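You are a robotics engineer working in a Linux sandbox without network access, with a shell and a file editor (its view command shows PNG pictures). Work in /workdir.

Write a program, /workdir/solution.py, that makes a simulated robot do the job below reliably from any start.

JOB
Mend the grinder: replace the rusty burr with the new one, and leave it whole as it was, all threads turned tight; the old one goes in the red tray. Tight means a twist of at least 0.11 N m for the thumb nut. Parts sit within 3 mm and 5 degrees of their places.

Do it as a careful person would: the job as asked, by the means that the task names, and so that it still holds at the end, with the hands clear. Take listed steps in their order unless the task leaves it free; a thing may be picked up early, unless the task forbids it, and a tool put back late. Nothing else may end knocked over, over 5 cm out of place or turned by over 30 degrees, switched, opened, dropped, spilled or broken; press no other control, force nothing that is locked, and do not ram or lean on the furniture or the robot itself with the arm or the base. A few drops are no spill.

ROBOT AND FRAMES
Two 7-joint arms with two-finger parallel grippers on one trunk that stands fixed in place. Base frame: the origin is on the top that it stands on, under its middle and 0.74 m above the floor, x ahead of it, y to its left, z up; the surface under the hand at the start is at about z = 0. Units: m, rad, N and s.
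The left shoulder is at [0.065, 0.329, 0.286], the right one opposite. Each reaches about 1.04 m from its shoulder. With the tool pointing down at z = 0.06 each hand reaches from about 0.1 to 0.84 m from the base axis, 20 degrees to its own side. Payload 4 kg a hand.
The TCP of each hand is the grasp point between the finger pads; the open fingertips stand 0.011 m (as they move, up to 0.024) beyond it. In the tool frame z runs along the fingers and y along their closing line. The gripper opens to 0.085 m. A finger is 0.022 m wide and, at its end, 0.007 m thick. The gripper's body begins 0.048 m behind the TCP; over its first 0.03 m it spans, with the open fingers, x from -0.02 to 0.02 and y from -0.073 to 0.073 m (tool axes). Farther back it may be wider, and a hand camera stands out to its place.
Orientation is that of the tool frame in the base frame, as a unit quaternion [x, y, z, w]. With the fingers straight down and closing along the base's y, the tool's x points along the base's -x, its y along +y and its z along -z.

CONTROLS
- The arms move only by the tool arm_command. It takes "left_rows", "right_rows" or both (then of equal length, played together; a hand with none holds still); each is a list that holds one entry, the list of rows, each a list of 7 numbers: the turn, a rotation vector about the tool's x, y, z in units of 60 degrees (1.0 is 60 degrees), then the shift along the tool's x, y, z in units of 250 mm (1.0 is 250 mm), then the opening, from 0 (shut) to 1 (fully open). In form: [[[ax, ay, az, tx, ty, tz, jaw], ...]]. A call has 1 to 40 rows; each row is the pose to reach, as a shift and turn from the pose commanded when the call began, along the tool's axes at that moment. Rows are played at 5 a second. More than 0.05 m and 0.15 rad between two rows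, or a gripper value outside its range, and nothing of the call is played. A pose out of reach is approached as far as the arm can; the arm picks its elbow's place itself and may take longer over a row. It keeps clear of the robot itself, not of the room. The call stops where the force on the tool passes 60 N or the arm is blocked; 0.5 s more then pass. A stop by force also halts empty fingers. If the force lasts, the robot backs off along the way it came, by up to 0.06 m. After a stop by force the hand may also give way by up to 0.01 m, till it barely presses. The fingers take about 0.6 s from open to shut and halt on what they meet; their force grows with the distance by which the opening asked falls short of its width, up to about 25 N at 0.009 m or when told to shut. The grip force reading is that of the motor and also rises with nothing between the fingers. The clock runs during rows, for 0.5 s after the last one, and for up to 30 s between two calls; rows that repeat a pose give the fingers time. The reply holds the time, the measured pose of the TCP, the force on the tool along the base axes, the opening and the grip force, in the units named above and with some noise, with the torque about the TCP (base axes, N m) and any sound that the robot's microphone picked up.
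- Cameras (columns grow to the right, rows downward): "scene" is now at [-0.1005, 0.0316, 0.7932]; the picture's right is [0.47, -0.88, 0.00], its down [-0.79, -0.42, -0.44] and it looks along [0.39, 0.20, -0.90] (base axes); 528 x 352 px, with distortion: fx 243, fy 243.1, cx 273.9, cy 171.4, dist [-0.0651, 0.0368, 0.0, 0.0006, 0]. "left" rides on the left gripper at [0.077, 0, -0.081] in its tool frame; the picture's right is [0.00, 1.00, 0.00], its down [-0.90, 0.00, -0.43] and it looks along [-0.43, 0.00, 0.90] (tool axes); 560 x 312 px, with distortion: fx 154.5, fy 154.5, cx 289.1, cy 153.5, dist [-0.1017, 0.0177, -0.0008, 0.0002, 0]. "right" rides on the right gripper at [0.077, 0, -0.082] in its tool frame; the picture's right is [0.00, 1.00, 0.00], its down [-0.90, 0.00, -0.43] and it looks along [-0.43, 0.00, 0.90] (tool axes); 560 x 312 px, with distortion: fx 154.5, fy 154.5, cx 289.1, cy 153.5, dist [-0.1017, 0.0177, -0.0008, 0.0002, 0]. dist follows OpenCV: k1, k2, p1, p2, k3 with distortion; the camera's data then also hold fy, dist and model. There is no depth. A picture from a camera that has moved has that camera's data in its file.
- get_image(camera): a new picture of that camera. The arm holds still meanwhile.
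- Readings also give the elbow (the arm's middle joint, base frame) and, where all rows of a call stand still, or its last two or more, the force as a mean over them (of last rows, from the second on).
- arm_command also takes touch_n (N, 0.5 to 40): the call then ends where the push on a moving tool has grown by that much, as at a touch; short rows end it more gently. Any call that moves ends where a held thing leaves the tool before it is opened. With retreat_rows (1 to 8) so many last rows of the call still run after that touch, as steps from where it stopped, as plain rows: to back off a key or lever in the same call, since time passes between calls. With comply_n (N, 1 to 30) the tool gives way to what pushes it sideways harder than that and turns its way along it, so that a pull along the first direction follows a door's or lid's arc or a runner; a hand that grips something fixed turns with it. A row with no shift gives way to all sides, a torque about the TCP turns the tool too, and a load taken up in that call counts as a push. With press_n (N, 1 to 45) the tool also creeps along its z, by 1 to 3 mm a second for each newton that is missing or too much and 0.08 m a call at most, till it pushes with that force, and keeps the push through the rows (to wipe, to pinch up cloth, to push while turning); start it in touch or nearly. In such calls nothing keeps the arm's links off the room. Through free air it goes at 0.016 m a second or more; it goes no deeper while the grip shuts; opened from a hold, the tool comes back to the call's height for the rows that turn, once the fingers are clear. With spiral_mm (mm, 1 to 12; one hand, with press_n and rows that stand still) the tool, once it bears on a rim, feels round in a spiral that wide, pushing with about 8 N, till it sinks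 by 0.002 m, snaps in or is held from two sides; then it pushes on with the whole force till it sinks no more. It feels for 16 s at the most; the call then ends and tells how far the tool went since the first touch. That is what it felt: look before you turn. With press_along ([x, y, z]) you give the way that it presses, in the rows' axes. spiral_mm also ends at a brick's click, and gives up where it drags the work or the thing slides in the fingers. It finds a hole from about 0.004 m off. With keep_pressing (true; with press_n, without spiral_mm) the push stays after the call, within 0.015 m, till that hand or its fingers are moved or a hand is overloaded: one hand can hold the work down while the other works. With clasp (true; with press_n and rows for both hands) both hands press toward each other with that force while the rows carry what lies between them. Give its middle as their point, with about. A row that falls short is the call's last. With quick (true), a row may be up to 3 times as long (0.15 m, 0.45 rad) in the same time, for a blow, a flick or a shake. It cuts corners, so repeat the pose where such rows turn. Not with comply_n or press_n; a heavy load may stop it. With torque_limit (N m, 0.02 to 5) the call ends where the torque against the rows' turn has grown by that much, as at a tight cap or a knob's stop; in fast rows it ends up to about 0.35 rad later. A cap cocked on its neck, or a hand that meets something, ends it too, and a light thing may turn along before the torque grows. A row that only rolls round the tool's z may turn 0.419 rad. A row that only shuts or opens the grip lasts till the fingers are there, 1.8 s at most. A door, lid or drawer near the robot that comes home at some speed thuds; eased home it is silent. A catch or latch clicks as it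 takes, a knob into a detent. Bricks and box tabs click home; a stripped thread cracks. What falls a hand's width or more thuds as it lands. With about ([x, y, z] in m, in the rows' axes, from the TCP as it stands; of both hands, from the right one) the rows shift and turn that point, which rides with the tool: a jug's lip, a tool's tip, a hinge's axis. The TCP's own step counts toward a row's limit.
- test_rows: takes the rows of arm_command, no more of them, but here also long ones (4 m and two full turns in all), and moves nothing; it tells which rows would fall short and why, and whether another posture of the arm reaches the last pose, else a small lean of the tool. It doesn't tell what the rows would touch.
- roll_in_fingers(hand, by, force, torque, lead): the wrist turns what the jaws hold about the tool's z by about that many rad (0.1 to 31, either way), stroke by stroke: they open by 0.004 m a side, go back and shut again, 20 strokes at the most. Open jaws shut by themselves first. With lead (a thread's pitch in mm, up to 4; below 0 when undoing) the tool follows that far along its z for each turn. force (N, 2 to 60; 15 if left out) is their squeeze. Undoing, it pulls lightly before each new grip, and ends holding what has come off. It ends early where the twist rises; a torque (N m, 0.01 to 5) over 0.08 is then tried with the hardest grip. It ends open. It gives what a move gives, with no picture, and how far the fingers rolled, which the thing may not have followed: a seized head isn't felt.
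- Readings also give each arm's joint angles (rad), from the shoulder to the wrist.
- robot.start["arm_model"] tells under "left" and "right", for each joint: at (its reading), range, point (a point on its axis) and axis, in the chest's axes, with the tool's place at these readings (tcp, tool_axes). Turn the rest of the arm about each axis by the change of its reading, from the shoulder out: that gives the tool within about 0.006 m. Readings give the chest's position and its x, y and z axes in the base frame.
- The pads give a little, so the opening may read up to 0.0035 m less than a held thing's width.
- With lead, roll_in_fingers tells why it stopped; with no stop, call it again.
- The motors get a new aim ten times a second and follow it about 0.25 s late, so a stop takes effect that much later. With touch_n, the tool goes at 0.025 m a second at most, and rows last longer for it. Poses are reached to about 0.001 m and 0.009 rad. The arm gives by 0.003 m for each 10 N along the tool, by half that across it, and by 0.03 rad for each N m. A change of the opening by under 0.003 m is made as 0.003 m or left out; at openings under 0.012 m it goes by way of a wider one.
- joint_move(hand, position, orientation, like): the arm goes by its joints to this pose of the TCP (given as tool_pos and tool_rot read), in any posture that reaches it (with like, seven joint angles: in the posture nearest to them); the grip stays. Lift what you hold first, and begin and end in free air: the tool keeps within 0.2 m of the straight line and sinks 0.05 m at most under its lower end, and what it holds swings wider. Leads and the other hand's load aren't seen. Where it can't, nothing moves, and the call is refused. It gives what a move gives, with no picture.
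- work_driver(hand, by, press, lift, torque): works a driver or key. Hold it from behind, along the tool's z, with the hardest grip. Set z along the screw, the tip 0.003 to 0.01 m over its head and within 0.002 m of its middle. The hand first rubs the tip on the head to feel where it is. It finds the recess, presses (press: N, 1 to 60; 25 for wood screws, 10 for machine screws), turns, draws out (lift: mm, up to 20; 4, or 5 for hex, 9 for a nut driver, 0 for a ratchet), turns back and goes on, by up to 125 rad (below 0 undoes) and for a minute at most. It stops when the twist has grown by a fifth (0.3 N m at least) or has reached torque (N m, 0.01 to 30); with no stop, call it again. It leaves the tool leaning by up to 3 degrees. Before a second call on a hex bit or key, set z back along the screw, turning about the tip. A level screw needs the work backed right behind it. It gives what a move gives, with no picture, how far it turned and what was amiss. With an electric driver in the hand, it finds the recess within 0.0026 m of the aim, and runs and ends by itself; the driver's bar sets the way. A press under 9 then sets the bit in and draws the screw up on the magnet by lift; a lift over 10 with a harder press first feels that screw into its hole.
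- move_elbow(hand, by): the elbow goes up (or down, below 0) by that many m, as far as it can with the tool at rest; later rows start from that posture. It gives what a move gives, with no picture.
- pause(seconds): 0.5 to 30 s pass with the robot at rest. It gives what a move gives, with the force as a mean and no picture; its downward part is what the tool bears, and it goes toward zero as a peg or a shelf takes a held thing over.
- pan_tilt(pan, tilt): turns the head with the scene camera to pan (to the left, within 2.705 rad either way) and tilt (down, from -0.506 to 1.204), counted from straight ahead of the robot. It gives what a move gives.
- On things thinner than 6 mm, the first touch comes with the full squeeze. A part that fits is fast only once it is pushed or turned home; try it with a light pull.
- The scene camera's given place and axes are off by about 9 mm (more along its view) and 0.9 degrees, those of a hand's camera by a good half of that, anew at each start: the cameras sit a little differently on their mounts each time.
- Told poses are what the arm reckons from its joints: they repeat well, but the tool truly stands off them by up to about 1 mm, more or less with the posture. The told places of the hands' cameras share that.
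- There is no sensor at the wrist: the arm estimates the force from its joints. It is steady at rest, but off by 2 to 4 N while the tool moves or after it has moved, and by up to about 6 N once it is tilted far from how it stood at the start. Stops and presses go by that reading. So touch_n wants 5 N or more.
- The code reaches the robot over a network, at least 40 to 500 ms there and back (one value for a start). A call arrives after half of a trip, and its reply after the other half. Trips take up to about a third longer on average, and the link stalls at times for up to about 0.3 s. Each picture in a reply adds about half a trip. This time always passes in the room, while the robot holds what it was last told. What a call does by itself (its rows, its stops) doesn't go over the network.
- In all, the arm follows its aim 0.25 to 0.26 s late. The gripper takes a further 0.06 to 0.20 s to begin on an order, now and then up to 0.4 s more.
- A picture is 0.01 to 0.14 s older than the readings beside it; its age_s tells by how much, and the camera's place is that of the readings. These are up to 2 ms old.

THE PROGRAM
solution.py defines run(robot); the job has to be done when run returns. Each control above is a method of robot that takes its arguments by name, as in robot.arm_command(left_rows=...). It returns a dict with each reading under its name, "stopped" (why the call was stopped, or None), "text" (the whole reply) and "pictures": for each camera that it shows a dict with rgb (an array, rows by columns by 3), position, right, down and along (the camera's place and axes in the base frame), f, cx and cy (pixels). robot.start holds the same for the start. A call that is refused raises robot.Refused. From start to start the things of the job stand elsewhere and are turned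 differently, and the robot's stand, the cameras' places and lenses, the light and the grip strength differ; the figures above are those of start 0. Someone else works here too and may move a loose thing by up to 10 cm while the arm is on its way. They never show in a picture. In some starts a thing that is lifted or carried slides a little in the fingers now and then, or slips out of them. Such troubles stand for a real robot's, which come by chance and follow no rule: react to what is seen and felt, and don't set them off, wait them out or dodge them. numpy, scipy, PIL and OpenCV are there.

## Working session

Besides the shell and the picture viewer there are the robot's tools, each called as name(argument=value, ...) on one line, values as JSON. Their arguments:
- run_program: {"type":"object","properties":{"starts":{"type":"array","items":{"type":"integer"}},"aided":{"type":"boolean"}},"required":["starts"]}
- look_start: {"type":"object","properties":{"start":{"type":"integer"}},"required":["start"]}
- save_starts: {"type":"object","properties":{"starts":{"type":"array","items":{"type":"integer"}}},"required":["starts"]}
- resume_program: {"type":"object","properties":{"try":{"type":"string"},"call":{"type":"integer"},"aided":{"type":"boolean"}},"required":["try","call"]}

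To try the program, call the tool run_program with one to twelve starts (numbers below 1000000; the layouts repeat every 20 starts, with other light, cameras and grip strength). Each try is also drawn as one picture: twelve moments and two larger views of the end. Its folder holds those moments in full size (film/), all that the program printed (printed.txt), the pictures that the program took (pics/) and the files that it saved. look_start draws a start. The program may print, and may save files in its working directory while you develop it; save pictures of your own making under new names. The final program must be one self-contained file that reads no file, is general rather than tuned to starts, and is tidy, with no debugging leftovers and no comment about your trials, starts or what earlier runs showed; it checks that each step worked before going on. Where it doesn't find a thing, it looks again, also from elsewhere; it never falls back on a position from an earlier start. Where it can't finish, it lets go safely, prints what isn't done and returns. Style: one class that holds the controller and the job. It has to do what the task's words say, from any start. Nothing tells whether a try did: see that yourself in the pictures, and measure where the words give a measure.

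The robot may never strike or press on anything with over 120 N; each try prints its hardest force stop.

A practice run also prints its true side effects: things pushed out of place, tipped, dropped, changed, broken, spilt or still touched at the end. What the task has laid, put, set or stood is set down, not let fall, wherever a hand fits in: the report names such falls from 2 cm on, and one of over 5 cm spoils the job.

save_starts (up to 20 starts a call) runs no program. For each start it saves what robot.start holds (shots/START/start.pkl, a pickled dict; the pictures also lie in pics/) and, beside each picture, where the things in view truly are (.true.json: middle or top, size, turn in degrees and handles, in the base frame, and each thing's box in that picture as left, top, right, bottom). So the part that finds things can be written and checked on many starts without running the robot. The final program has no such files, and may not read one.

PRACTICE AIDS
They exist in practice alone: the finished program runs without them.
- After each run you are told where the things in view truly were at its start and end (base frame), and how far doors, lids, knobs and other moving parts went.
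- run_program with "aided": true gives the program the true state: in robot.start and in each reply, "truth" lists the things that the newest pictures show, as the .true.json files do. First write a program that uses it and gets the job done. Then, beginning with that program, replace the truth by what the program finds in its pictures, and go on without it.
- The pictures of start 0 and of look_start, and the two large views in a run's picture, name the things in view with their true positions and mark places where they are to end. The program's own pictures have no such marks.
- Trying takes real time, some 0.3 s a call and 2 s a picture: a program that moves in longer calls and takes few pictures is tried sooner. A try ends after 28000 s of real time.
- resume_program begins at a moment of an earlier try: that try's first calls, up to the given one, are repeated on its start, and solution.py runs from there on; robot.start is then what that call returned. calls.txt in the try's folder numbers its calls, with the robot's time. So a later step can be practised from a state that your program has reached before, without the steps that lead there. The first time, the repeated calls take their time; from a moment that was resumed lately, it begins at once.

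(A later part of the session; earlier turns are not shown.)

```bash
cd /workdir; sed -n 620,930p main.py
```

```text
        return self.strain(stance) + self.crowding(stance, posts)

    def reluctance(self, stance):
        """Favours the middle of the wrist's range, little turning and grips that haven't failed."""
        roll = stance[..., 3] - self.easy_yaw(stance)
        change = 0.0 if self.here is None else roll - (self.here[3] - self.easy_yaw(self.here))
        failed = sum(np.exp(-norm((stance - miss) / [0.03, 0.03, 0.03, 0.6, 0.3]) ** 2) for miss in self.misses)
        return 0.03 * roll ** 2 + 0.06 * change ** 2 + 4 * failed

    @staticmethod
    def stance(where, z, yaw, lean=0.0, ahead=0.0, aside=0.0):
        point = np.asarray(where)[..., :2] + (
            ahead * heading(yaw) + aside * heading(yaw + math.pi / 2))[..., :2]
        return np.stack(np.broadcast_arrays(point[..., 0], point[..., 1], z, yaw, lean), -1)

    def gripping(self, part, where, z, yaw):
        """The stance that holds a part with its foot at a place."""
        ahead = part.ahead + (part.off if part is self.held else 0.0)
        return self.stance(where, z + part.hold, yaw, part.lean, ahead, part.aside)

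    def viewing(self, part, where, z, yaw):
        """The stance near that grip that has the camera about straight over the place."""
        return self.stance(where, z + part.hold, yaw, part.lean, 0.055 if part.lean else 0.077)

    def easy_yaw(self, where):
        """The heading at which the last joint stands in the middle of its range."""
        span = np.asarray(where)[..., :2] - self.arms[self.hand].shoulder[:2]
        return np.arctan2(span[..., 1], span[..., 0]) + math.pi

    def effort(self, part, where, z, yaw, posts):
        """How awkward it is to see and to grip a part at a place with some heading."""
        grip = self.gripping(part, where, z, yaw)
        close = self.viewing(part, where, OVER_MILL if z > 0.03 else OVER_TABLE, yaw)
        stances = [grip, self.viewing(part, where, OVER_MILL, yaw), self.gripping(part, where, OVER_MILL, yaw)]
        return (sum(self.burden(stance, posts) for stance in stances)
                + np.minimum(self.burden(close, posts), 2) + self.reluctance(grip))

    def clearance(self, part, yaw):
        """The height from which to see a loose part and to come down on it."""
        low, high = (self.crowding(np.array([self.viewing(part, self.middle(part), over, yaw),
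                                             self.gripping(part, part.pose, over, yaw)]),
                                   self.posts(part, part.pose)).max() for over in (OVER_TABLE, OVER_MILL))
        return OVER_TABLE if part.z < 0.03 and low < high + 1 else OVER_MILL

    def best_yaw(self, part, pose, z):
        """The best heading for a grip, and its effort. The crank is gripped along its arm."""
        easy = self.easy_yaw(pose)
        if part is self.crank:
            turns = np.array([part.turn] if part is self.held else [0.0, math.pi])
            yaws = easy + wrap(pose[2] + turns - easy)
        else:
            yaws = easy + np.linspace(-2.6, 2.6, 27)
        efforts = self.effort(part, pose, z, yaws, self.posts(part, pose))
        return yaws[efforts.argmin()], efforts.min()

    def choose_hand(self):
        efforts = {}
        for self.hand, arm in self.arms.items():
            places = [(part, self.mill, part.seat) for part in self.parts]
            places += [(self.rusty, self.trays[RED], 0.0), (self.new, self.trays[BLUE], 0.0)]
            elbow = self.posture(self.gripping(self.nut, self.mill, self.nut.seat, 0.0))[1]
            room = self.on_map(self.to_wall, np.array([elbow, arm.shoulder]))
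            efforts[self.hand] = (sum(self.best_yaw(*place)[1] for place in places)
                                  + np.maximum([0.3, 0.2] - room, 0) @ [20, 60])
        self.hand = min(efforts, key=efforts.get)
        return efforts

    def free_spot(self, part, rolls=np.linspace(-2.0, 2.0, 11)):
        """A bare place near the grinder to lay a part, and the heading to do it with."""
        cells = np.argwhere(self.free[::2, ::2] > part.radius + 0.025)
        spots = cells * 2 * MAP_CELL + MAP_CORNER
        posts = self.posts(part, self.mill) + [(*self.mill[:2], 0.095, 0.17)]
        for x, y, radius, _ in posts:
            spots = spots[norm(spots - (x, y)) > radius + part.radius + 0.02]
        if not len(spots):
            raise RuntimeError(f"there is no room for the {part.name}")
        yaws = self.easy_yaw(spots)[:, None] + rolls
        feet = spots[:, None] - part.middle * heading(yaws - part.turn)[..., :2]
        ways = np.linspace(spots, self.mill[:2], 12)[:-3]
        drawbacks = (3 * norm(spots - self.mill[:2])
                     + 10 * np.maximum(part.radius + 0.06 - self.on_map(self.free, spots), 0)
                     + 10 * np.maximum(0.14 - self.on_map(self.to_leaflet, ways).min(0), 0))
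        efforts = self.effort(part, feet, 0.0, yaws, posts) + drawbacks[:, None]
        best = np.unravel_index(efforts.argmin(), efforts.shape)
        return np.r_[feet[best], yaws[best] - part.turn], yaws[best]

    def pinches(self, part):
        """The grips that shut along the axis of a fallen part's tilt: effort, the stance in front
        of the grip, the grip, the lean with which to set the part down, and the part's points."""
        posts, easy = self.posts(part, part.pose), self.easy_yaw(part.pose)
        is_round = part is not self.crank and part.tilt in (0.0, math.pi)
        tip = math.radians(part.tip) if part.tilt else 0.0
        for yaw, point, slant, sense in itertools.product(
                part.pose[2] + np.radians(range(0, 360, 20) if is_round else [0]),
                np.array(part.pinch), (part.slant, 45, -25), (-1, 1)):
            rest = Record(pose=np.r_[part.pose[:2], yaw], z=part.z, tilt=part.tilt)
            lean = sense * math.radians(slant)
            if lean < LEANS[0]:
                continue
            yaw = easy + wrap(yaw - sense * math.copysign(math.pi / 2, part.tilt) - easy)
            grip = np.r_[self.laid(part, rest, point), yaw, lean]
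            forward = np.r_[tool_axes(grip)[:, 2], 0, 0]
            depth = (grip[2] - part.z - 0.001 - 0.011 * abs(math.sin(lean))) / math.cos(lean)
            grip += (min(depth, 0.009) - FINGERTIP) * forward
            before = grip - 0.04 * forward
            tipped = LEANS[0] <= lean - sense * tip <= LEANS[1]
            effort = (self.burden(np.array([grip, before, at_height(before, OVER_MILL + 0.03)]), posts).sum()
                      + self.reluctance(grip) + 2 * (slant != part.slant) + 5 * (not tipped))
            yield effort, before, grip, lean - tipped * sense * tip, self.laid(part, rest, part.hull)

    def stroke_range(self):
        """The least and the greatest heading between which the hand can turn on the nut."""
        yaws = self.easy_yaw(self.mill) + np.linspace(-2.0, 2.0, 41)
        stances = self.gripping(self.nut, self.mill, self.nut.seat, yaws)
        crowding = self.crowding(stances, self.posts(self.nut, self.mill))
        runs = ndimage.label(crowding <= crowding.min() + 0.6)[0]
        return yaws[runs == np.bincount(runs[runs > 0]).argmax()][[0, -1]]

    # ------------------------------------------------------------------ moving

    @staticmethod
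    def tool_pose(hand, reading):
        return (np.array(reading[f"{hand}_tool_pos"], float),
                Rotation.from_quat(reading[f"{hand}_tool_rot"]).as_matrix())

    @property
    def gap(self):
        return self.reading[f"{self.hand}_finger_gap"]

    @property
    def joints(self):
        return np.array(self.reading[f"{self.hand}_joint angles"])

    def holds(self, part):
        return abs(self.gap - part.width) < min(part.play, 0.6 * part.width)

    def take_stock(self, reading, goal=None, yaw=None):
        """Notes where the hand is. Its turn counts as commanded unless it fell short of the goal."""
        self.reading = reading
        tcp, self.axes = self.tool_pose(self.hand, reading)
        arrived = (goal is not None and not reading["stopped"] and "out of reach" not in reading["text"]
                   and norm(tcp - goal[:3]) < 0.008 and np.abs(self.axes - tool_axes(goal)).max() < 0.04)
        if arrived:
            self.here, self.axes = np.r_[tcp, goal[3:]], tool_axes(goal)
        else:
            yaw = self.here[3] if yaw is None else yaw
            yaw += wrap(math.atan2(-self.axes[0, 1], self.axes[1, 1]) - yaw)
            self.here = np.r_[tcp, yaw, math.atan2(self.axes[2, 0], -self.axes[2, 2])]
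        if self.held and not self.holds(self.held):
            lost, self.held = self.held, None
            raise LookupError(f"the {lost.name} has left the fingers")
        return arrived

    def play(self, turns, shifts, goal, **options):
        rows = [[*map(float, turn / math.radians(60)), *map(float, shift / 0.25), self.opening / JAW_SPAN]
                for turn, shift in zip(turns, shifts)]
        reading = self.robot.arm_command(**{f"{self.hand}_rows": [rows]}, **options)
        return self.take_stock(reading, goal, (self.here[3] + goal[3]) / 2)

    def steps(self, stances, step=0.04):
        """Straight lines from here through some stances, cut into rows."""
        path = [self.here]
        for stance in stances:
            change = stance - path[-1]
            count = math.ceil(max(norm(change[:3]) / step, norm(change[3:]) / 0.135))
            path += list(np.linspace(path[-1], stance, count + 1)[1:])
        return np.array(path[1:] or path)

    def move(self, *stances, step=0.04, **options):
        """Goes straight from stance to stance; tells whether it got to the last."""
        path = self.steps(stances, step)
        while len(path):
            count = max(np.cumprod(np.abs(path[:40, 3] - self.here[3]) < 2.8).sum(), 1)
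            rows, path = path[:count], path[count:]
            turns = Rotation.from_matrix(self.axes.T @ tool_axes(rows)).as_rotvec()
            if not self.play(turns, (rows[:, :3] - self.here[:3]) @ self.axes, rows[-1], **options):
                return False
        return True

    def twist(self, yaw, pitch=0.0, point=None, **options):
        """Rolls the upright hand toward a heading, as far as the elbow lets it; tells the angle.

        At the end it follows a thread's pitch, or goes to a point.
        """
        start = self.here
        path = np.linspace(start, np.r_[start[:3], yaw, 0.0], int(abs(yaw - start[3]) / ROLL_STEP) + 2)[1:]
        yaws = path[:max(self.poised(path, sway=1.5), 1), 3]
        if point is None:
            point = start[:3] + UP * pitch * (yaws[-1] - start[3]) / math.tau
        shifts = np.zeros((len(yaws) + 1, 3))
        shifts[-1] = (point - start[:3]) @ self.axes
        turns = (start[3] - np.r_[yaws, yaws[-1]])[:, None] * UP
        self.play(turns, shifts, np.r_[point, yaws[-1], 0.0], **options)
        return self.here[3] - start[3]

    def set_jaws(self, opening):
        self.opening, self.held = opening, None
        self.play([np.zeros(3)], [np.zeros(3)], self.here)

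    def joint_move(self, hand, tcp, axes, like):
        try:
            self.reading = self.robot.joint_move(
                hand=hand, position=tcp.tolist(), like=np.asarray(like, float).tolist(),
                orientation=Rotation.from_matrix(axes).as_quat().tolist())
        except self.robot.Refused:
            return False
        return not self.reading["stopped"]

    def take_up(self, hand):
        """Makes a hand the working one."""
        self.hand = hand
        tcp = self.tool_pose(hand, self.reading)[0]
        self.take_stock(self.reading, yaw=float(self.easy_yaw(tcp)))

    def stow(self, hand):
        """Stands an arm upright, and leans it back if the other has to work close to it."""
        arm = self.arms[hand]
        close = min(norm(pose[:2] - arm.shoulder[:2]) for pose in (self.mill, *self.trays.values())) < 0.38
        for tilt in (0.0, -0.45) if close else (0.0,):
            angles = np.r_[0, tilt, 0, 0.7, 0, 1.2, self.reading[f"{hand}_joint angles"][6]]
            points, _, axes = self.chain(arm, angles)
            if (tilt and self.on_map(self.to_wall, points[3:4])[0] < 0.08
                    or not self.joint_move(hand, points[7], axes, angles)):
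                break
        if self.tool_pose(hand, self.reading)[0][2] < 0.6:
            working = self.hand
            self.take_up(hand)
            self.move(np.r_[0.3, arm.shoulder[1], 0.6, self.here[3], 0.0])
            self.take_up(working)

    def aloft(self, stances, track, leeway, extra=0.0):
        """Lifts stances so that the hand and its load clear all along a track, as far as the arm reaches."""
        hold = self.held.hold if self.held else 0.025
        foot = OVER_MILL if self.on_map(self.to_leaflet, track).min() > leeway else OVER_LEAFLET
        span = self.posture(stances)[2] - self.arms[self.hand].shoulder
        ceiling = stances[:, 2] - span[:, 2] + np.sqrt(np.maximum(0.705 ** 2 - norm(span[:, :2]) ** 2, 0))
        heights = np.maximum(stances[:, 2], np.clip(ceiling, OVER_MILL + hold, foot + hold + extra))
        return np.column_stack([stances[:, :2], heights, stances[:, 3:]])

    def swing_to(self, goal):
        """Goes by the joints, over everything, into the elbow-up posture above a stance."""
        track = [self.chain(self.arms[self.hand], angles)[0][7]
                 for angles in np.linspace(self.joints, self.posture(goal)[0], 12)]
        start, high = self.aloft(np.array([self.here, goal]), np.array(track), 0.12, 0.04)
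        if self.here[2] < start[2] - 0.005:
            self.move(start)
        done = self.joint_move(self.hand, high[:3], tool_axes(high), self.posture(high)[0])
        return self.take_stock(self.reading, high, high[3] if done else None)

    def route(self, goal):
        """Stances that lead up, round the robot's mast and shoulder with little lean, and down to a goal."""
        change = goal - self.here
        if norm(change[:2]) < 0.005 and norm(change[3:]) < 0.05:
            return [goal]
        count = math.ceil(max(norm(change[:2]) / 0.033, norm(change[3:]) / 0.13, 1))
        path = np.linspace(self.here, goal, count + 1)
        for centre in (np.zeros(2), self.arms[self.hand].shoulder[:2]):
            away = path[:, :2] - centre
            push = np.maximum(0.22 / norm(away) - 1, 0) * np.sin(np.linspace(0, math.pi, count + 1))
            path[:, :2] += away * (push * min(norm(change[:2]) / 0.2, 1))[:, None]
        path[:, 4] = np.minimum(path[:, 4], 0.55)
        return [*self.aloft(np.vstack([self.here, path, goal]), path, 0.06), goal]

    def travel(self, goal):
        """Goes to a stance over everything in between: by rows, or else by the joints."""
        swung = False
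        for attempt in range(4):
            path = self.steps(self.route(goal))
            if (swung or attempt > 1 or self.poised(path, 0.9 + 0.6 * attempt) == len(path)) and self.move(*path):
                return
            swung = self.swing_to(goal) or self.swing_to((self.here + goal) / 2) and self.swing_to(goal)
        raise RuntimeError(f"the {self.hand} hand can't get to {np.round(goal[:3], 2)}")

    def line_up(self, stance):
        """Comes down to a stance and trims away the sideways error."""
        self.move(stance)
        for _ in range(2):
            if norm(self.here[:2] - stance[:2]) > 0.0004:
                self.move(stance)

    def lower(self, stance):
        """Goes down gently until it gets there or touches; tells how far above it stays."""
        if not self.move(stance, touch_n=6) and self.here[2] > stance[2] + 0.007:
            self.move(stance, touch_n=7)
        return self.here[2] - stance[2]

    def land(self, stance):
        """Lowers the held part until it bears on something; tells how far above a stance that is."""
        for beyond in (0.004, 0.012):
            if self.lower(stance - rise(beyond)) > 0.0015:
                return self.here[2] - stance[2]
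        return -math.inf

    def feel_for_hole(self, radius=3):
        """Presses down lightly and feels round until the held part sinks."""
        self.play(np.zeros((2, 3)), np.zeros((2, 3)), self.here, press_n=8, spiral_mm=radius,
                  press_along=(-UP @ self.axes).tolist())
        self.take_stock(self.reading)

    # ----------------------------------------------------------------- finding

    def other_views(self):
        """Pictures from further places, for what the first ones don't show."""
        for pan in (0.0, 0.7, -0.7):
            self.robot.pan_tilt(pan=pan, tilt=1.05)
            yield self.look("scene")
        for hand, arm in self.arms.items():
            self.take_up(hand)
            start = self.here.copy()
            for x, y in ((0.25, 0.9), (0.45, 0.6), (0.25, 0.4)):
                where = np.array([x, y * arm.shoulder[1]])
```

```bash
cd /workdir; sed -n 930,1200p main.py
```

```text
                where = np.array([x, y * arm.shoulder[1]])
                self.move(self.here + rise(max(0.4 - self.here[2], 0)),
                          self.stance(where, 0.4, self.here[3], 0.4))
                yield self.look()
            self.move(start)

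    def survey(self):
        """Finds the grinder and both trays, and maps the table."""
        wanted = {"grinder": MILL_MARKS, RED: TRAY_MARKS[RED], BLUE: TRAY_MARKS[BLUE]}
        best = {key: (None, 0.55) for key in wanted}
        first = [self.develop(*item) for item in self.robot.start["pictures"].items()]
        further = self.other_views()
        while first or any(pose is None for pose, _ in best.values()):
            view = first.pop() if first else next(further, None)
            if view is None:
                raise RuntimeError("the grinder or one of the trays is nowhere to be seen")
            self.views.append(view)
            for key, marks in wanted.items():
                found = self.search(view, marks, (0.4, 0.0, 0.0), span=0.75, step=0.004)
                best[key] = max(best[key], found, key=lambda item: item[1])
        self.mill = best.pop("grinder")[0]
        self.trays = {colour: pose for colour, (pose, _) in best.items()}
        self.draw_map()

    def find_square(self, view, marks, near, span=0.15):
        """The pose of the grinder's box or a tray's rim in a view from above, or None."""
        pose, score = self.search(view, marks, near, span=span, turns=np.radians(np.arange(-45, 45, 3)))
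        return pose if score > 0.55 else None

    def locate_mill(self, part):
        """Measures the grinder from straight above; gives the heading for a part's grip and the view."""
        for attempt in range(5):
            yaw = self.best_yaw(part, self.mill, part.seat)[0]
            self.travel(self.viewing(part, self.mill, OVER_MILL + 0.04 * max(attempt - 1, 0), yaw))
            view = self.look()
            pose = self.find_square(view, BOX_MARKS, self.mill, 0.15 + 0.03 * attempt)
            if pose is None:
                continue
            pose, _, quality = self.measure(view, [BOX_OUTLINE], pose)
            moved, self.mill = norm(pose[:2] - self.mill[:2]), pose
            if moved < 0.012 and quality > 0.4:
                return (yaw if part is not self.crank else self.best_yaw(part, pose, part.seat)[0]), view
        raise RuntimeError("the grinder can't be made out")

    def calibration_stances(self):
        """Views of the grinder from three headings and with a lean, as far apart as there is room."""
        yaws = self.easy_yaw(self.mill) + np.linspace(-2.3, 2.3, 24)
        upright = self.stance(self.mill, 0.215, yaws, 0.0, 0.077)
        costs = self.burden(upright, self.posts(self.nut, self.mill))
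        ways = np.exp(1j * yaws)
        total = sum(np.ix_(costs, costs, costs)) + np.abs(sum(np.ix_(ways, ways, ways))) ** 2
        low, middle, high = sorted(np.unravel_index(total.argmin(), total.shape))
        leaning = self.stance(self.mill, 0.225, self.best_yaw(self.ring, self.mill, self.ring.seat)[0],
                              self.ring.lean, 0.035)
        return [upright[high], upright[middle], upright[low], leaning, upright[middle] + rise(0.07)]

    def calibrate(self):
        """Learns how the hand's camera truly sits, and how the grinder and its crank stand."""
        self.swing_to(self.viewing(self.nut, self.mill, OVER_LEAFLET, self.best_yaw(
            self.nut, self.mill, self.nut.seat)[0]))
        for _ in range(3):
            view = self.look()
            pose, score = self.search(view, MILL_MARKS, self.mill, span=0.2, step=0.002)
            if score > 0.55:
                self.mill = pose
            views, poses = [view], []
            for stance in self.calibration_stances():
                self.travel(stance)
                view = self.look()
                pose = self.find_square(view, BOX_MARKS, self.mill)
                if pose is None or norm(pose[:2] - self.mill[:2]) > 0.025:
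                    break
                views.append(view)
                poses.append(self.measure(view, [BOX_OUTLINE], pose)[0])
                self.mill[2] = poses[-1][2]
            else:
                mount, pose, misfit = self.solve_mount(views[1:], poses)
                if misfit < 0.5:
                    break
        else:
            raise RuntimeError("the grinder can't be measured")
        self.mounts[self.hand] = mount
        for view in self.views + views:
            self.remount(view, self.mounts[view.camera])
        ways = [pose + [0, 0, k * math.pi / 2] for k in range(4)]
        self.mill = max(ways, key=lambda way: sum(
            self.share(view, self.crank.marks[2], way, self.crank.seat) for view in views))
        self.views += views
        self.draw_map()

    def find_part(self, view, part, near, z, span=0.15):
        """The pose of a part that stands upright at some height, or None."""
        turns = np.radians(np.arange(-180, 180, 3)) if part is self.crank else (0.0,)
        pose, score = self.search(view, part.marks, near, z, span, turns=turns)
        if score < 0.6:
            return None
        pose, _, quality = self.measure(view, part.outlines, pose, z)
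        return pose if quality > 0.4 else None

    def locate_part(self, part):
        """Measures a part that stands loose from straight above; gives the heading for its grip, or None."""
        for _ in range(4):
            yaw = self.best_yaw(part, part.pose, part.z)[0]
            self.travel(self.viewing(part, self.middle(part), self.clearance(part, yaw), yaw))
            pose = self.find_part(self.look(), part, part.pose, part.z)
            if pose is None:
                break
            moved, part.pose = norm(pose[:2] - part.pose[:2]), pose
            best = self.best_yaw(part, pose, part.z)[0] if part is self.crank else yaw
            if moved < 0.012 and abs(best - yaw) < 0.3:
                return best
        return None

    def look_down(self, where, height):
        """A view of a place from about that height, or None if the hand can't get over it."""
        yaws = self.easy_yaw(where) + np.linspace(-2.2, 2.2, 23)
        stances = np.concatenate([self.stance(where, z, yaws, lean, 0.065 + lean * (0.025 + 0.87 * z))
                                  for z in (height, max(height, OVER_MILL + 0.025)) for lean in (0.0, 0.5)])
        costs = (self.burden(stances, self.posts()) + self.reluctance(stances)
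                 + 8 * (stances[:, 2] - height) + stances[:, 4])
        if costs.min() > 10:
            return None
        self.travel(stances[costs.argmin()])
        return self.look()

    def hints(self, part):
        """Places at which a lost part may be, as seen from over its last place and from round about."""
        last, places = self.middle(part), []
        for spot in [last, *(last + circle(0.2, 0, 6)[0][:, :2]), None]:
            if spot is None:
                self.robot.pan_tilt(pan=math.atan2(last[1], last[0] + 0.1), tilt=1.1)
            view = self.look("scene") if spot is None else self.look_down(spot, 0.26)
            for rest in self.identify(view, part, last if spot is None else spot, 0.3)[:8] if view else []:
                if rest.score > 0.35 and all(norm(rest.centre - place) > 0.03 for place in places):
                    places.append(rest.centre)
                    yield rest

    def hunt(self, part):
        """Finds out where and how a lost part lies."""
        best = Record(score=0.4, pose=None)
        for hint in self.hints(part):
            where = self.laid(part, hint, np.array([part.middle, 0, 0.015]))
            view = self.look_down(where, hint.z + 0.11)
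            rests = self.identify(view, part, hint.centre, 0.06 + part.radius) if view else []
            best = max([best, *rests], key=lambda rest: rest.score)
            if best.score > 0.56:
                break
        if best.pose is None and norm(part.pose[:2] - self.mill[:2]) > 0.08:
            raise RuntimeError(f"the {part.name} is nowhere to be seen")
        if best.pose is None or norm(best.pose[:2] - self.mill[:2]) < 0.008 and part is not self.crank:
            best = Record(pose=None, z=part.seat, tilt=0.0)
        part.pose, part.z, part.tilt = best.pose, best.z, best.tilt

    def locate_tray(self, colour, part):
        """Measures a tray from above; gives the heading at which to work in it, and the view."""
        for attempt in range(4):
            near = self.trays[colour]
            yaw = self.best_yaw(part, near, 0.0)[0]
            self.travel(self.viewing(part, near, OVER_MILL + 0.03 * attempt, yaw))
            view = self.look()
            pose, score = self.search(view, TRAY_MARKS[colour], near, span=0.2, step=0.002)
            if score > 0.55:
                self.trays[colour] = pose
                if norm(pose[:2] - near[:2]) < 0.03:
                    return yaw, view
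        raise RuntimeError("a tray can't be made out")

    def shows_on_mill(self, view, part):
        """Whether a part is seen in its place on the spindle."""
        if part is self.crank:
            return self.share(view, part.marks[1], self.mill, part.seat) > 0.5
        if part is self.new:
            return self.share(view, self.rusty.marks[1], self.mill, part.seat) < 0.3
        return self.share(view, part.marks[0], self.mill, part.seat) > 0.5

    # ---------------------------------------------------------------- handling

    def seize(self, part, before, grip):
        """Comes down gently to a grip and shuts the fingers; tells whether they have the part."""
        if self.lower(before) < 0.002 and self.lower(grip) < 0.003:
            if self.reading["stopped"]:
                self.move(self.here + rise(0.002))
            part.off = (self.here[:3] - grip[:3]) @ heading(grip[3])
            self.set_jaws(0.0)
            if self.holds(part):
                self.held = part
                return True
            self.set_jaws(part.opening)
        self.misses.append(grip)
        return False

    def take_upright(self, part):
        """Grips a part that is on the spindle or stands loose; tells whether that worked."""
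        self.opening = part.opening
        if part.pose is None:
            yaw, pose, over = self.locate_mill(part)[0], self.mill, OVER_MILL
            if part is self.nut and self.nut_top is None:
                self.nut_top = self.feel_nut(yaw)
        else:
            yaw, pose = self.locate_part(part), part.pose
            if yaw is None or self.crowding(self.gripping(part, pose, part.z, yaw), self.posts(part, pose)) > 9:
                return False
            over = self.clearance(part, yaw)
        grip = self.gripping(part, pose, part.z, yaw)
        if over + part.hold > self.here[2] + 0.01:
            self.move(at_height(self.here, over + part.hold))
        self.move(at_height(grip, over + part.hold))
        if not self.seize(part, grip + rise(0.015), grip):
            self.move(at_height(self.here, over + part.hold))
            return False
        if part is self.crank:
            part.turn = math.pi * round(abs(wrap(yaw - pose[2])) / math.pi)
        return True

    def set_right(self, part):
        """Picks up a fallen part and lays it on a bare spot, tipped toward upright if there is room."""
        _, before, grip, lean, points = min(self.pinches(part), key=lambda pinch: pinch[0])
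        points = (points - grip[:3]) @ tool_axes(grip) @ tool_axes(np.r_[0, 0, 0, 0, lean]).T
        ahead, aside, _ = -(points.min(0) + points.max(0)) / 2
        load = Record(name=part.name, radius=part.radius + 0.01, hold=-points[:, 2].min(), ahead=ahead,
                      aside=aside, lean=lean, middle=0.0, turn=0.0, opening=part.opening + 0.006,
                      width=part.width + 0.002, play=0.008)
        self.opening = load.opening
        self.travel(at_height(before, OVER_MILL + 0.03))
        seized = self.seize(load, before, grip)
        self.move(self.here + before - grip if self.here[2] < before[2] else self.here,
                  at_height(before, OVER_MILL + 0.03), step=0.02)
        if seized:
            spot, yaw = self.free_spot(load, np.array([-2.0, -1.6, -1.2, -0.9, 0.9, 1.2, 1.6, 2.0]))
            self.travel(self.gripping(load, spot, OVER_TABLE, yaw))
            if not self.set_down(load, spot, 0.0, yaw):
                self.lay_aside(load)
            part.pose = load.pose - np.r_[part.middle * heading(load.pose[2])[:2], 0]

    def grasp(self, part):
        """Finds a part wherever it is, stands it up if it has toppled, and grips it."""
        for _ in range(8):
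            lost = part.tilt is None
            if lost:
                self.hunt(part)
            if not part.tilt and self.take_upright(part):
                return
            if part.pose is not None:
                if lost:
                    self.set_right(part)
                part.tilt = None
        raise RuntimeError(f"the {part.name} can't be gripped")

    def let_go(self, part, over):
        self.set_jaws(part.opening)
        self.move(at_height(self.here, over + part.hold))

    def pull_off(self, part):
        """Draws the held part straight up off the spindle."""
        clear = min(self.here[2] + SPINDLE_TOP + 0.004 - part.seat, OVER_MILL + part.hold)
        if not self.move(at_height(self.here, clear), step=0.008):
            raise RuntimeError(f"the {part.name} doesn't come off the spindle")

    def set_down(self, part, pose, z, yaw):
        """Stands the held part at a place below; tells whether it met the ground there."""
        rest = self.gripping(part, pose, z, yaw)
        self.move(rest + rise(max(self.here[2] - rest[2], OVER_TABLE)), rest + rise(0.04))
        if self.land(rest - rise(0.004)) > 0.02:
            self.move(rest + rise(OVER_TABLE))
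            return False
        part.pose, part.z = np.array(pose), z
        self.let_go(part, OVER_TABLE)
        return True

    def is_bare(self, view, part, pose):
        """Whether the table shows at a place, as far as the hand and its load let it be seen."""
```

```bash
cd /workdir; sed -n 1200,1430p main.py; cat dbg.py; cat x1.py
```

```text
        """Whether the table shows at a place, as far as the hand and its load let it be seen."""
        kinds = self.without_robot(view)
        foot = self.here[:3] - self.gripping(part, np.zeros(2), 0.0, self.here[3])[:3]
        for z in (-0.015, 0.015, 0.045):
            rim = self.placed(circle(part.radius + 0.004, z, x=part.middle), [*foot[:2], pose[2]], foot[2])
            self.paint_over(view, kinds, rim[0])
        points = np.concatenate([self.placed(circle(k * (part.radius + 0.008), 0.0, x=part.middle), pose)[0]
                                 for k in (0.3, 0.7, 1.0)])
        return self.sample(view, ~np.isin(kinds, [TABLE, UNSEEN]), points).mean() < 0.08

    def lay_aside(self, part):
        """Stands the held part on a bare piece of the table."""
        for _ in range(5):
            spot, yaw = self.free_spot(part)
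            self.travel(self.viewing(part, spot, OVER_MILL - 0.06, yaw))
            if self.is_bare(self.look(), part, spot) and self.set_down(part, spot, 0.0, yaw):
                return
            self.blocked.append((*spot[:2], 0.03, 0.04))
        raise RuntimeError(f"there is no room for the {part.name}")

    def scrap(self, part):
        """Stands the held part in the middle of the red tray; tells whether it is seen in there."""
        for _ in range(3):
            yaw, view = self.locate_tray(RED, part)
            rim = self.find_square(view, RIM_MARKS, self.trays[RED], 0.02)
            if self.set_down(part, self.trays[RED] if rim is None else rim, TRAY_FLOOR, yaw):
                self.move(self.viewing(part, part.pose, OVER_TABLE + 0.03, yaw))
                view = self.look()
                if (self.share(view, (circle(0.011, 0.015), [WOOD]), part.pose) > 0.3
                        and self.share(view, (circle(0.032, 0.004), [TABLE]), part.pose) < 0.2):
                    return True
                part.tilt = None
                return False
        raise RuntimeError(f"the {part.name} can't be set down in the red tray")

    def put_on(self, part, seat):
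        """Slides the held part down the spindle; tells whether its foot came to bear at that height."""
        yaw = self.locate_mill(part)[0]
        self.move(self.gripping(part, self.mill, OVER_MILL, yaw))
        if part is self.nut:
            self.twist(self.stroke_range()[1])
            yaw = self.here[3]
        home = self.gripping(part, self.mill, seat, yaw)
        self.line_up(self.gripping(part, self.mill, SPINDLE_TOP + 0.017, yaw))
        slack = 0.0025 if part is self.nut else 0.005
        height = self.land(home)
        if part in (self.ring, self.hopper):
            for nudge in [*circle(0.0012, 0, 5)[0], *circle(0.0025, 0, 8)[0]]:
                if height > slack:
                    self.move(self.here + rise(0.004))
                    self.line_up(at_height(home + np.r_[nudge, 0, 0], self.here[2]))
                    height = self.land(home + np.r_[nudge, 0, 0])
        else:
            for _ in range(3):
                if height > slack:
                    self.feel_for_hole()
                    height = self.land(at_height(self.here, home[2]))
        return -math.inf < height <= slack

    def build_in(self, part):
        """Puts the held part in its place on the spindle and lets go of it there."""
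        if not self.put_on(part, part.seat):
            self.move(at_height(self.here, OVER_MILL + part.hold), step=0.008)
            self.lay_aside(part)
            return False
        part.pose, part.z = None, part.seat
        self.let_go(part, OVER_MILL)
        return self.shows_on_mill(self.locate_mill(part)[1], part)

    def nut_is_free(self):
        """Tries the held nut with a light pull, and lets it back if it is on its thread."""
        start, force = self.here.copy(), self.reading[f"{self.hand}_ft_force"][2]
        for pull in (0.0025, 0.005):
            self.move(start + rise(pull))
            if (start[2] + pull - self.here[2] > 0.0012
                    or force - self.reading[f"{self.hand}_ft_force"][2] > 4):
                self.move(self.here - rise(0.0025))
                return False
        return True

    def feel_nut(self, yaw):
        """The height at which the shut fingers touch the top of the nut."""
        above = self.gripping(self.nut, self.mill, OVER_MILL, yaw)
        self.set_jaws(0.0)
        self.move(above)
        self.lower(above - rise(0.04))
        top = self.here[2]
        self.move(above)
        self.set_jaws(self.nut.opening)
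        return top

    def wind_back(self, yaw):
        """Lets go of the nut on its thread and rolls round it to a heading."""
        self.set_jaws(self.nut.opening)
        grip = self.gripping(self.nut, self.mill, self.nut.z, self.stroke_range().mean())
        path = self.steps([grip])
        if self.poised(path, sway=1.5) < len(path) or abs(self.joints[2]) > 1.4:
            self.swing_to(grip)
            self.move(at_height(grip, OVER_MILL + self.nut.hold))
            self.lower(grip)
        self.twist(yaw, point=grip[:3])

    def stroke(self, yaw, **options):
        """Grips the nut and turns it toward a heading; tells the angle."""
        if not self.held:
            self.set_jaws(0.0)
            if not self.holds(self.nut):
                raise LookupError("the thumb nut isn't between the fingers")
            self.held = self.nut
        angle = self.twist(yaw, PITCH, **options)
        self.nut.z = max(self.nut.z + PITCH * angle / math.tau, self.nut.seat)
        return abs(angle)

    def unscrew(self):
        """Turns the held nut stroke by stroke until it comes off."""
        (low, high), turned = self.stroke_range(), 0.0
        while turned < MOST_TURNS * math.tau:
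            turned += max(self.stroke(high), 1.0)
            if self.nut.z > self.nut.seat + 2 * PITCH and self.nut_is_free():
                return
            self.wind_back(low)
        raise RuntimeError("the thumb nut doesn't come off")

    def screw_on(self, nut):
        """Starts the held nut on its thread and turns it tight; tells whether it is right down."""
        for _ in range(3):
            if self.put_on(nut, nut.seat + 0.0065):
                nut.z = self.here[2] - nut.hold
                self.stroke(self.stroke_range()[0], torque_limit=TIGHT)
                if not self.nut_is_free():
                    break
            self.move(at_height(self.here, OVER_MILL + nut.hold))
        else:
            self.lay_aside(nut)
            return False
        (low, high), turned, nut.pose = self.stroke_range(), 0.0, None
        while turned < MOST_TURNS * math.tau:
            self.wind_back(high)
            turned += max(self.stroke(low, torque_limit=TIGHT), 1.0)
            if self.reading["stopped"] and self.tighten():
                self.let_go(nut, OVER_MILL)
                return self.feel_nut(self.locate_mill(nut)[0]) < self.nut_top + 0.0025
        raise RuntimeError("the thumb nut doesn't get tight")

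    def tighten(self):
        """Tries the nut with the full twist, twice over; tells whether it stood."""
        self.wind_back(self.stroke_range().mean() + 0.3)
        for _ in range(2):
            self.take_stock(self.robot.roll_in_fingers(
                hand=self.hand, by=1.2, force=25, torque=TIGHT, lead=1000 * PITCH))
            if "rose to the torque" not in self.reading["text"]:
                return False
        return True

    def shift(self, part, deliver):
        """Takes a part from where it is and hands it to a step; goes after it if it slips."""
        self.misses = []
        for _ in range(8):
            try:
                self.grasp(part)
                if part is self.nut and part.pose is None:
                    self.unscrew()
                if part.pose is None:
                    self.pull_off(part)
                if deliver(part) is not False:
                    return
            except LookupError as loss:
                print(f"{loss}; looking for it")
                self.recover(part)
        raise RuntimeError(f"the {part.name} can't be brought to its place")

    def recover(self, part):
        """Notes where a part was lost, unless it is seen to have dropped back onto the spindle."""
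        fell = np.r_[self.here[:2], self.here[3] - part.turn]
        self.let_go(part, max(OVER_MILL, self.here[2] - part.hold))
        part.pose, part.tilt = fell, None
        if norm(fell[:2] - self.mill[:2]) < 0.08:
            view = self.locate_mill(part)[1]
            if part is not self.rusty and self.shows_on_mill(view, part):
                part.pose, part.z, part.tilt = None, part.seat + 4 * PITCH * (part is self.nut), 0.0

    # ----------------------------------------------------------------- the job

    def prepare(self):
        self.survey()
        self.choose_hand()
        self.take_up(self.hand)
        self.stow("left" if self.hand == "right" else "right")
        self.calibrate()

    def fetch_new_burr(self):
        self.locate_tray(BLUE, self.new)
        self.new.pose, self.new.z = self.trays[BLUE].copy(), TRAY_FLOOR
        self.shift(self.new, self.build_in)

    def withdraw(self):
        """Sets down what the hand still holds, and lifts the hand clear."""
        if self.here is None:
            return
        try:
            if self.held:
                self.lay_aside(self.held)
        except (RuntimeError, LookupError, self.robot.Refused):
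            if self.held:
                self.land(at_height(self.here, self.held.hold))
        self.set_jaws(min(self.gap + 0.012, JAW_SPAN))
        self.move(self.here + rise(max(OVER_LEAFLET - self.here[2], 0)))

    def run(self):
        outer = [self.nut, self.crank, self.cover, self.hopper, self.ring]
        steps = [("find the things", self.prepare, ())]
        steps += [(f"take off the {part.name}", self.shift, (part, self.lay_aside)) for part in outer]
        steps += [("put the rusty burr in the red tray", self.shift, (self.rusty, self.scrap)),
                  ("put in the new burr", self.fetch_new_burr, ())]
        steps += [(f"put back the {part.name}", self.shift, (part, self.build_in)) for part in outer[:0:-1]]
        steps += [("screw the thumb nut tight", self.shift, (self.nut, self.screw_on))]
        try:
            while steps:
                steps[0][1](*steps[0][2])
                steps.pop(0)
            print("The grinder is mended.")
        except (RuntimeError, self.robot.Refused) as trouble:
            print(f"Stopped: {trouble}. Not done: {'; '.join(step[0] for step in steps)}.")
        self.withdraw()


def run(robot):
    GrinderMender(robot).run()


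# ======================= development wrapper =======================
import time as _time, traceback as _tb
np.set_printoptions(precision=4, suppress=True, linewidth=200)
_TN = {"thumb nut": "thumb nut", "crank": "mill crank", "cover": "hopper cover", "hopper": "mill hopper",
       "ring burr": "ring burr", "rusty burr": "rusty burr", "new burr": "new burr"}
_LOG = open("log.txt", "w")
def _log(self, *a, loud=False):
    s = "%6.1f " % self.reading.get("time", 0) + " ".join(str(x) for x in a)
    _LOG.write(s + "\n"); _LOG.flush()
    if loud: print(s)
def _truth(self, name):
    for t in _LAST[0].get("truth") or []:
        if t["name"] == name: return t
def _fmt(x):
    if isinstance(x, Record): return getattr(x, "name", "rec")
    if isinstance(x, np.ndarray) and x.ndim > 1: return "arr"
    if isinstance(x, (tuple, list)): return "(" + ", ".join(_fmt(y) for y in x) + ")"
    if isinstance(x, (float, np.floating)): return "%.4f" % x
    if callable(x): return x.__name__
    return str(x)
def _wrap(name, post=None, pre=True):
    f = getattr(GrinderMender, name)
    def g(self, *a, **k):
        if pre: _log(self, ">", name, _fmt(a), k or "")
        r = f(self, *a, **k)
        if post: post(self, r, *a, **k)
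        return r
    g.__name__ = name
    setattr(GrinderMender, name, g)
def _ret(name):
    return lambda self, r, *a, **k: _log(self, "  <", name, _fmt(r))
def _p_look(self, r, *a, **k):
    _log(self, "  look", r.camera, "here", self.here, "joints", np.round(self.joints, 2))
    if self.held:
        t = _truth(self, _TN[self.held.name])
        if t:
            c = np.array(t["centre"]); yaw = self.here[3]; p = self.held
            foot = self.here[:3] - (p.ahead + p.off) * heading(yaw) - p.aside * heading(yaw + math.pi / 2) + p.middle * heading(yaw - p.turn)
            d = c - foot
            _log(self, "  INHAND", p.name, "ahead %.1f aside %.1f foot %.1f tilt %s gap %.4f" % (1000 * d @ heading(yaw), 1000 * d @ heading(yaw + math.pi / 2), 1000 * (t["foot_top_z"][0] - self.here[2] + p.hold), t.get("tilt"), self.gap),
                 "yawerr %.1f" % math.degrees(wrap(math.radians(t["yaw"]) - yaw + p.turn)) if p is self.crank else "")
def _p_mill(self, r, *a, **k):
    t = _truth(self, "coffee grinder")
    _log(self, "  MILL", self.mill, *(["err mm", np.round(1000 * (self.mill[:2] - t["centre"][:2]), 1), "deg %.1f" % math.degrees(wrap(self.mill[2] - math.radians(t["yaw"])))] if t else []))
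def _p_part(self, r, part):
    t = _truth(self, _TN[part.name])
    _log(self, "  PART", part.name, part.pose, *(["err mm", np.round(1000 * (self.middle(part) - t["centre"][:2]), 1), "tilt", t.get("tilt"), "deg %.1f" % math.degrees(wrap(part.pose[2] - math.radians(t["yaw"])))] if t else []))
def _p_stock(self, r, reading, goal=None, yaw=None):
    h = self.hand
    txt = reading["text"]
    extra = [l for l in txt.split("\n") if not l.startswith(("left_", "right_", "time", "chest", "head", "truth"))]
    _log(self, "    @", self.here, "ok" if r else "NO", "F", np.round(reading[h + "_ft_force"], 1), "gap %.4f" % self.gap, "q", np.round(self.joints, 2),
         "" if r or goal is None else "goal %s" % goal, reading.get("stopped") or "", " | ".join(extra)[:260] if not r else "")
_wrap("look", _p_look, pre=False)
_wrap("locate_mill", _p_mill); _wrap("calibrate", lambda s, r: (_p_mill(s, r), _log(s, "mount", s.mounts[s.hand])))
_wrap("locate_part", _p_part)
_ts = GrinderMender.take_stock
def _take_stock(self, reading, goal=None, yaw=None):
    try:
        r = _ts(self, reading, goal, yaw)
    except LookupError:
        _p_stock(self, False, reading, goal, yaw); raise
    _p_stock(self, r, reading, goal, yaw)
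    if "leant" in reading["text"] or "would meet" in reading["text"]:
        _log(self, "WARN", [l for l in reading["text"].split("\n") if "leant" in l or "would meet" in l][0][:150], loud=True)
    return r
GrinderMender.take_stock = _take_stock
_po = GrinderMender.poised
def _poised(self, path, sway=0.9):
    r = _po(self, path, sway)
    if r < len(path): _log(self, "  unpoised at", r, "of", len(path), path[r], sway)
    return r
GrinderMender.poised = _poised
for _n in ("search", "measure", "solve_mount", "shows_on_mill", "stroke_range", "free_spot", "lower", "nut_is_free", "choose_hand", "put_on", "tighten", "feel_nut", "is_bare", "joint_move"):
    _wrap(_n, _ret(_n), pre=_n in ("put_on", "tighten"))
for _n in ("grasp", "pull_off", "lay_aside", "scrap", "build_in", "unscrew", "screw_on", "recover", "feel_for_hole", "swing_to", "stow", "withdraw", "locate_tray", "set_down"):
    _wrap(_n)
_wrap("shift", lambda s, r, part, deliver: _log(s, "done", part.name, deliver.__name__))
_LAST = [{}]
class _Proxy:
    def __init__(self, robot): self._r = robot
    def __getattr__(self, k): return getattr(self._r, k)
    def get_image(self, **k):
        _LAST[0] = self._r.get_image(**k)
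        return _LAST[0]
def run(robot):
    m = GrinderMender(_Proxy(robot))
    try:
        m.run()
    except Exception:
        _log(m, _tb.format_exc(), loud=True)
    _log(m, "end; cpu %.0f" % _time.process_time(), m.hand, loud=True)

# ---- drop experiment
_lay = GrinderMender.lay_aside
def _drop(self, part):
    for k in range(2):
        spot, yaw = self.free_spot(part)
        over = self.gripping(part, spot, OVER_MILL if k == 0 else 0.1, yaw)
        way = self.mill[:2] - spot[:2]; way = np.r_[way / norm(way), 0, 0, 0]
        self.travel(over + 0.06 * way)
        path = self.steps([over - 0.06 * way], 0.03)
        rows = [[0., 0., 0., *map(float, (p[:3] - self.here[:3]) @ self.axes / 0.25), (part.width + 0.006) / JAW_SPAN] for p in path]
        self.held = None; self.opening = part.width + 0.006
        self.take_stock(self.robot.arm_command(**{self.hand + "_rows": [rows]}), path[-1])
        self.opening = JAW_SPAN
        self.move(self.viewing(self.nut, spot, 0.27, yaw))
        self.look(); t = _truth(self, _TN[part.name])
        if not t:
            _log(self, "DROP", part.name, k, "unseen", loud=True); part.pose = spot; return
        c = np.array(t["centre"])
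        _log(self, "DROP", part.name, k, "tilt", t.get("tilt"), "z", t["foot_top_z"], "off %.0f" % (1000 * norm(c[:2] - spot[:2])), loud=True)
        _log(self, "TRUTH", t)
        part.pose, part.z = np.r_[c[:2] - part.middle * heading(math.radians(t["yaw"]))[:2], math.radians(t["yaw"])], 0.0
        if t.get("tilt", 0) > 5 or t["foot_top_z"][0] > 0.005:
            yaw = self.best_yaw(self.nut, part.pose, 0.0)[0]
            for st in (self.viewing(self.nut, c, 0.075, yaw), self.stance(c, 0.09, yaw, 0.5, 0.0)):
                self.travel(st); self.look()
            return
        if k == 0: self.grasp(part)
GrinderMender.lay_aside = _drop
GrinderMender.scrap = _drop
def _fetch(self):
    self.locate_tray(BLUE, self.new)
    self.new.pose, self.new.z = self.trays[BLUE].copy(), 0.004
    self.grasp(self.new); _drop(self, self.new)
    raise RuntimeError("end")
GrinderMender.fetch_new_burr = _fetch
```

```bash
cd /workdir; ls runs | tr '\n' ' ' | cut -c1-3000; echo; grep -n -i -B6 -A3 "WARN" runs/021_start17/log.txt | cut -c1-260 | head -70; cat t2b.py
```

```text
002_start1 003_start2 004_start2 005_start2 006_start2 007_start2 008_start10 009_start10 010_start10 011_start10 012_start10 013_start10 014_start10 015_start10 016_start22 016_start25 016_start30 017_start10 017_start13 017_start2 017_start25 018_start1 018_start10 018_start2 018_start3 019_start1 019_start10 019_start2 019_start3 020_start0 020_start11 020_start13 020_start14 020_start15 020_start16 020_start17 020_start4 020_start5 020_start6 020_start7 020_start8 021_start0 021_start11 021_start12 021_start13 021_start14 021_start16 021_start17 021_start18 021_start19 021_start5 021_start8 021_start9 

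256- 321.9   look left here [0.216  0.0943 0.1021 2.1403 0.    ] joints [ 1.06  0.31  0.09  2.33 -0.05  0.51  0.08]
257- 321.9   unpoised at 8 of 11 [0.257  0.03   0.1525 2.1403 0.5   ] 0.9
258- 321.9 > swing_to ([0.257  0.03   0.09   2.1403 0.5   ]) 
259- 326.1     @ [0.2158 0.0941 0.3652 2.1403 0.    ] ok F [-0.4  1.3  1.4] gap 0.0848 q [ 1.05 -0.08  0.06  1.74  0.01  1.47  0.01]   
260- 328.7   < joint_move False
261- 328.7     @ [0.2488 0.0414 0.3519 2.138  0.3462] NO F [-0.6  0.5  0.7] gap 0.0848 q [ 1.03 -0.17  0.04  1.92  0.    1.04  0.01] goal [0.257  0.03   0.365  2.1403 0.5   ] stopped (left hand): the arm was blocked (upper arm on something outside); the comman
262: 328.7 WARN the left upper arm leant on something, up to 65 N
263- 328.7 > swing_to ([0.2529 0.0357 0.2209 2.1391 0.4231]) 
264- 331.1   < joint_move True
265- 331.1     @ [0.2533 0.036  0.2549 2.1391 0.4231] ok F [0.1 1.7 1.7] gap 0.0848 q [ 1.01 -0.1   0.04  2.23 -0.01  0.59  0.03]   
266: 331.1 WARN the left upper arm leant on something, up to 6 N
267- 331.1 > swing_to ([0.257  0.03   0.09   2.1403 0.5   ]) 
268- 332.9     @ [0.2527 0.0332 0.3374 2.1334 0.3995] NO F [-0.6  2.4  2.8] gap 0.0848 q [ 1.   -0.17  0.02  1.99 -0.01  0.92  0.03] goal [0.2533 0.036  0.365  2.1391 0.4231] stopped in row 3 (left hand): the arm was blocked (upper arm on something outside); t
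269: 332.9 WARN the left upper arm leant on something, up to 73 N
270- 334.4   < joint_move False
271- 334.4     @ [0.255  0.03   0.339  2.1352 0.413 ] NO F [-0.4  3.   1.2] gap 0.0848 q [ 1.   -0.17  0.01  1.99 -0.01  0.91  0.02] goal [0.257  0.03   0.365  2.1403 0.5   ] stopped (left hand): the arm was blocked (upper arm on something outside); the comman
272: 334.4 WARN the left upper arm leant on something, up to 60 N
273- 334.4   unpoised at 6 of 9 [0.257  0.03   0.1525 2.1403 0.5   ] 0.9
274- 334.4 > swing_to ([0.257  0.03   0.09   2.1403 0.5   ]) 
275- 335.7     @ [0.2546 0.0287 0.3601 2.1352 0.413 ] ok F [-1.7  1.8 -0.3] gap 0.0848 q [ 0.99 -0.17  0.    1.92 -0.01  0.99  0.02]   
276: 335.7 WARN the left upper arm leant on something, up to 38 N
277- 337.2   < joint_move False
278- 337.2     @ [0.2561 0.0269 0.3547 2.1287 0.4137] NO F [0.2 1.  0.8] gap 0.0848 q [ 0.99 -0.17  0.    1.94 -0.01  0.96  0.03] goal [0.257  0.03   0.365  2.1403 0.5   ] stopped (left hand): the arm was blocked (upper arm on something outside); the commanded
279: 337.2 WARN the left upper arm leant on something, up to 65 N
280- 337.2 > swing_to ([0.2566 0.0284 0.2223 2.1345 0.4568]) 
281- 339.6   < joint_move True
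282- 339.6     @ [0.2572 0.0284 0.2544 2.1345 0.4568] ok F [-2.7  1.9  2.2] gap 0.0848 q [ 0.97 -0.09 -0.    2.24 -0.03  0.54  0.06]   
283: 339.6 WARN the left upper arm leant on something, up to 6 N
284- 339.6 > swing_to ([0.257  0.03   0.09   2.1403 0.5   ]) 
285- 341.0   < joint_move True
286- 341.0     @ [0.2575 0.0298 0.2551 2.1403 0.5   ] ok F [-2.7  1.7  1.7] gap 0.0848 q [ 0.97 -0.12 -0.01  2.28 -0.03  0.47  0.05]   
--
294- 352.2     @ [0.2574 0.0294 0.2553 2.142  0.5004] ok F [-0.1  3.4 -0.6] gap 0.0848 q [ 1.26 -0.13  0.26  2.29  0.07  0.47 -0.06]   
295- 354.4   < joint_move True
296- 354.4     @ [0.2571 0.0298 0.2551 2.1403 0.5   ] ok F [-1.   2.3 -0.3] gap 0.0848 q [ 1.03 -0.12  0.04  2.29 -0.01  0.47  0.03]   
297- 354.4 > withdraw () 
298- 355.5     @ [0.2571 0.0298 0.2553 2.1403 0.5   ] ok F [-1.   2.2 -0.4] gap 0.0848 q [ 1.03 -0.12  0.04  2.29 -0.01  0.47  0.03]   
299- 357.0     @ [0.2569 0.0291 0.2947 2.1403 0.5   ] ok F [0.  3.2 0. ] gap 0.0848 q [ 1.02 -0.17  0.04  2.17 -0.    0.65  0.02]   
300: 357.0 WARN the left upper arm leant on something, up to 40 N
301- 357.0 end; cpu 13 left
import pickle,sys,time
from main import *
from col import truth
from multiprocessing import Pool
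np.set_printoptions(precision=2,suppress=True,linewidth=200); cv2.setNumThreads(1)
def job(s):
    st=pickle.load(open(f'shots/{s}/start.pkl','rb')); T=truth(s); rng=np.random.default_rng(s)
    m=GrinderMender(Record(start=st)); m.survey(); m.mill[2]=math.radians(T['coffee grinder']['yaw'])
    e=m.choose_hand(); out=[]; pl=[]; pk=[]
    for part in m.parts[:6]:
        y,c=m.best_yaw(part,m.mill,part.seat); m.held=part
        if part.tip and part is not m.ring:
            for lean in (math.radians(part.tip-part.slant),):
                load=Record(name=part.name,radius=part.radius+0.01,hold=0.03,ahead=0.014,aside=0.04*(part.radius>0.04),lean=lean,middle=0,turn=0,off=0)
                sp,yaw=m.free_spot(load,np.array([-2.0,-1.6,-1.2,-0.9,0.9,1.2,1.6,2.0])); g=m.gripping(load,sp,0,yaw)
                pl.append('%.1f/%.1f'%(yaw-m.easy_yaw(sp),m.burden(g,m.posts())))
            for k in range(6):
                part.pose=np.r_[m.mill[:2]+rng.uniform(0.1,0.2)*heading(rng.uniform(0,7))[:2],rng.uniform(0,7)]; part.z=0; part.tilt=math.radians(part.tilts[1])
                if m.on_map(m.free,part.pose[None])[0]>0.01:
                    b=min(m.pinches(part),key=lambda p:p[0]); pk.append((b[0],b[3]!=b[2][4]))
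            part.pose=None; part.tilt=0.0
        if part is m.rusty: break
        sp,yaw=m.free_spot(part); c2=m.effort(part,sp,0.0,np.array([yaw]),m.posts(part,sp))[0]; part.pose=sp; part.z=0; m.held=None
        out.append('%.0f/%.0f'%(c,c2))
    pk=np.array(pk)
    return '%2d %s L%.0f R%.0f sh%s | %s | red %.0f blue %.0f | stroke %s | place %s | pick med %.0f max %.0f tip %.0f%%'%(s,m.hand[0],e['left'],e['right'],m.on_map(m.to_wall,np.array([a.shoulder for a in m.arms.values()])),' '.join(out),m.best_yaw(m.rusty,m.trays[RED],0)[1],m.best_yaw(m.new,m.trays[BLUE],0)[1],m.stroke_range()-m.easy_yaw(m.mill),' '.join(pl),np.median(pk[:,0]),pk[:,0].max(),100*pk[:,1].mean())
if __name__=='__main__':
    with Pool(2) as p: print('\n'.join(p.map(job,range(20),1)))
```

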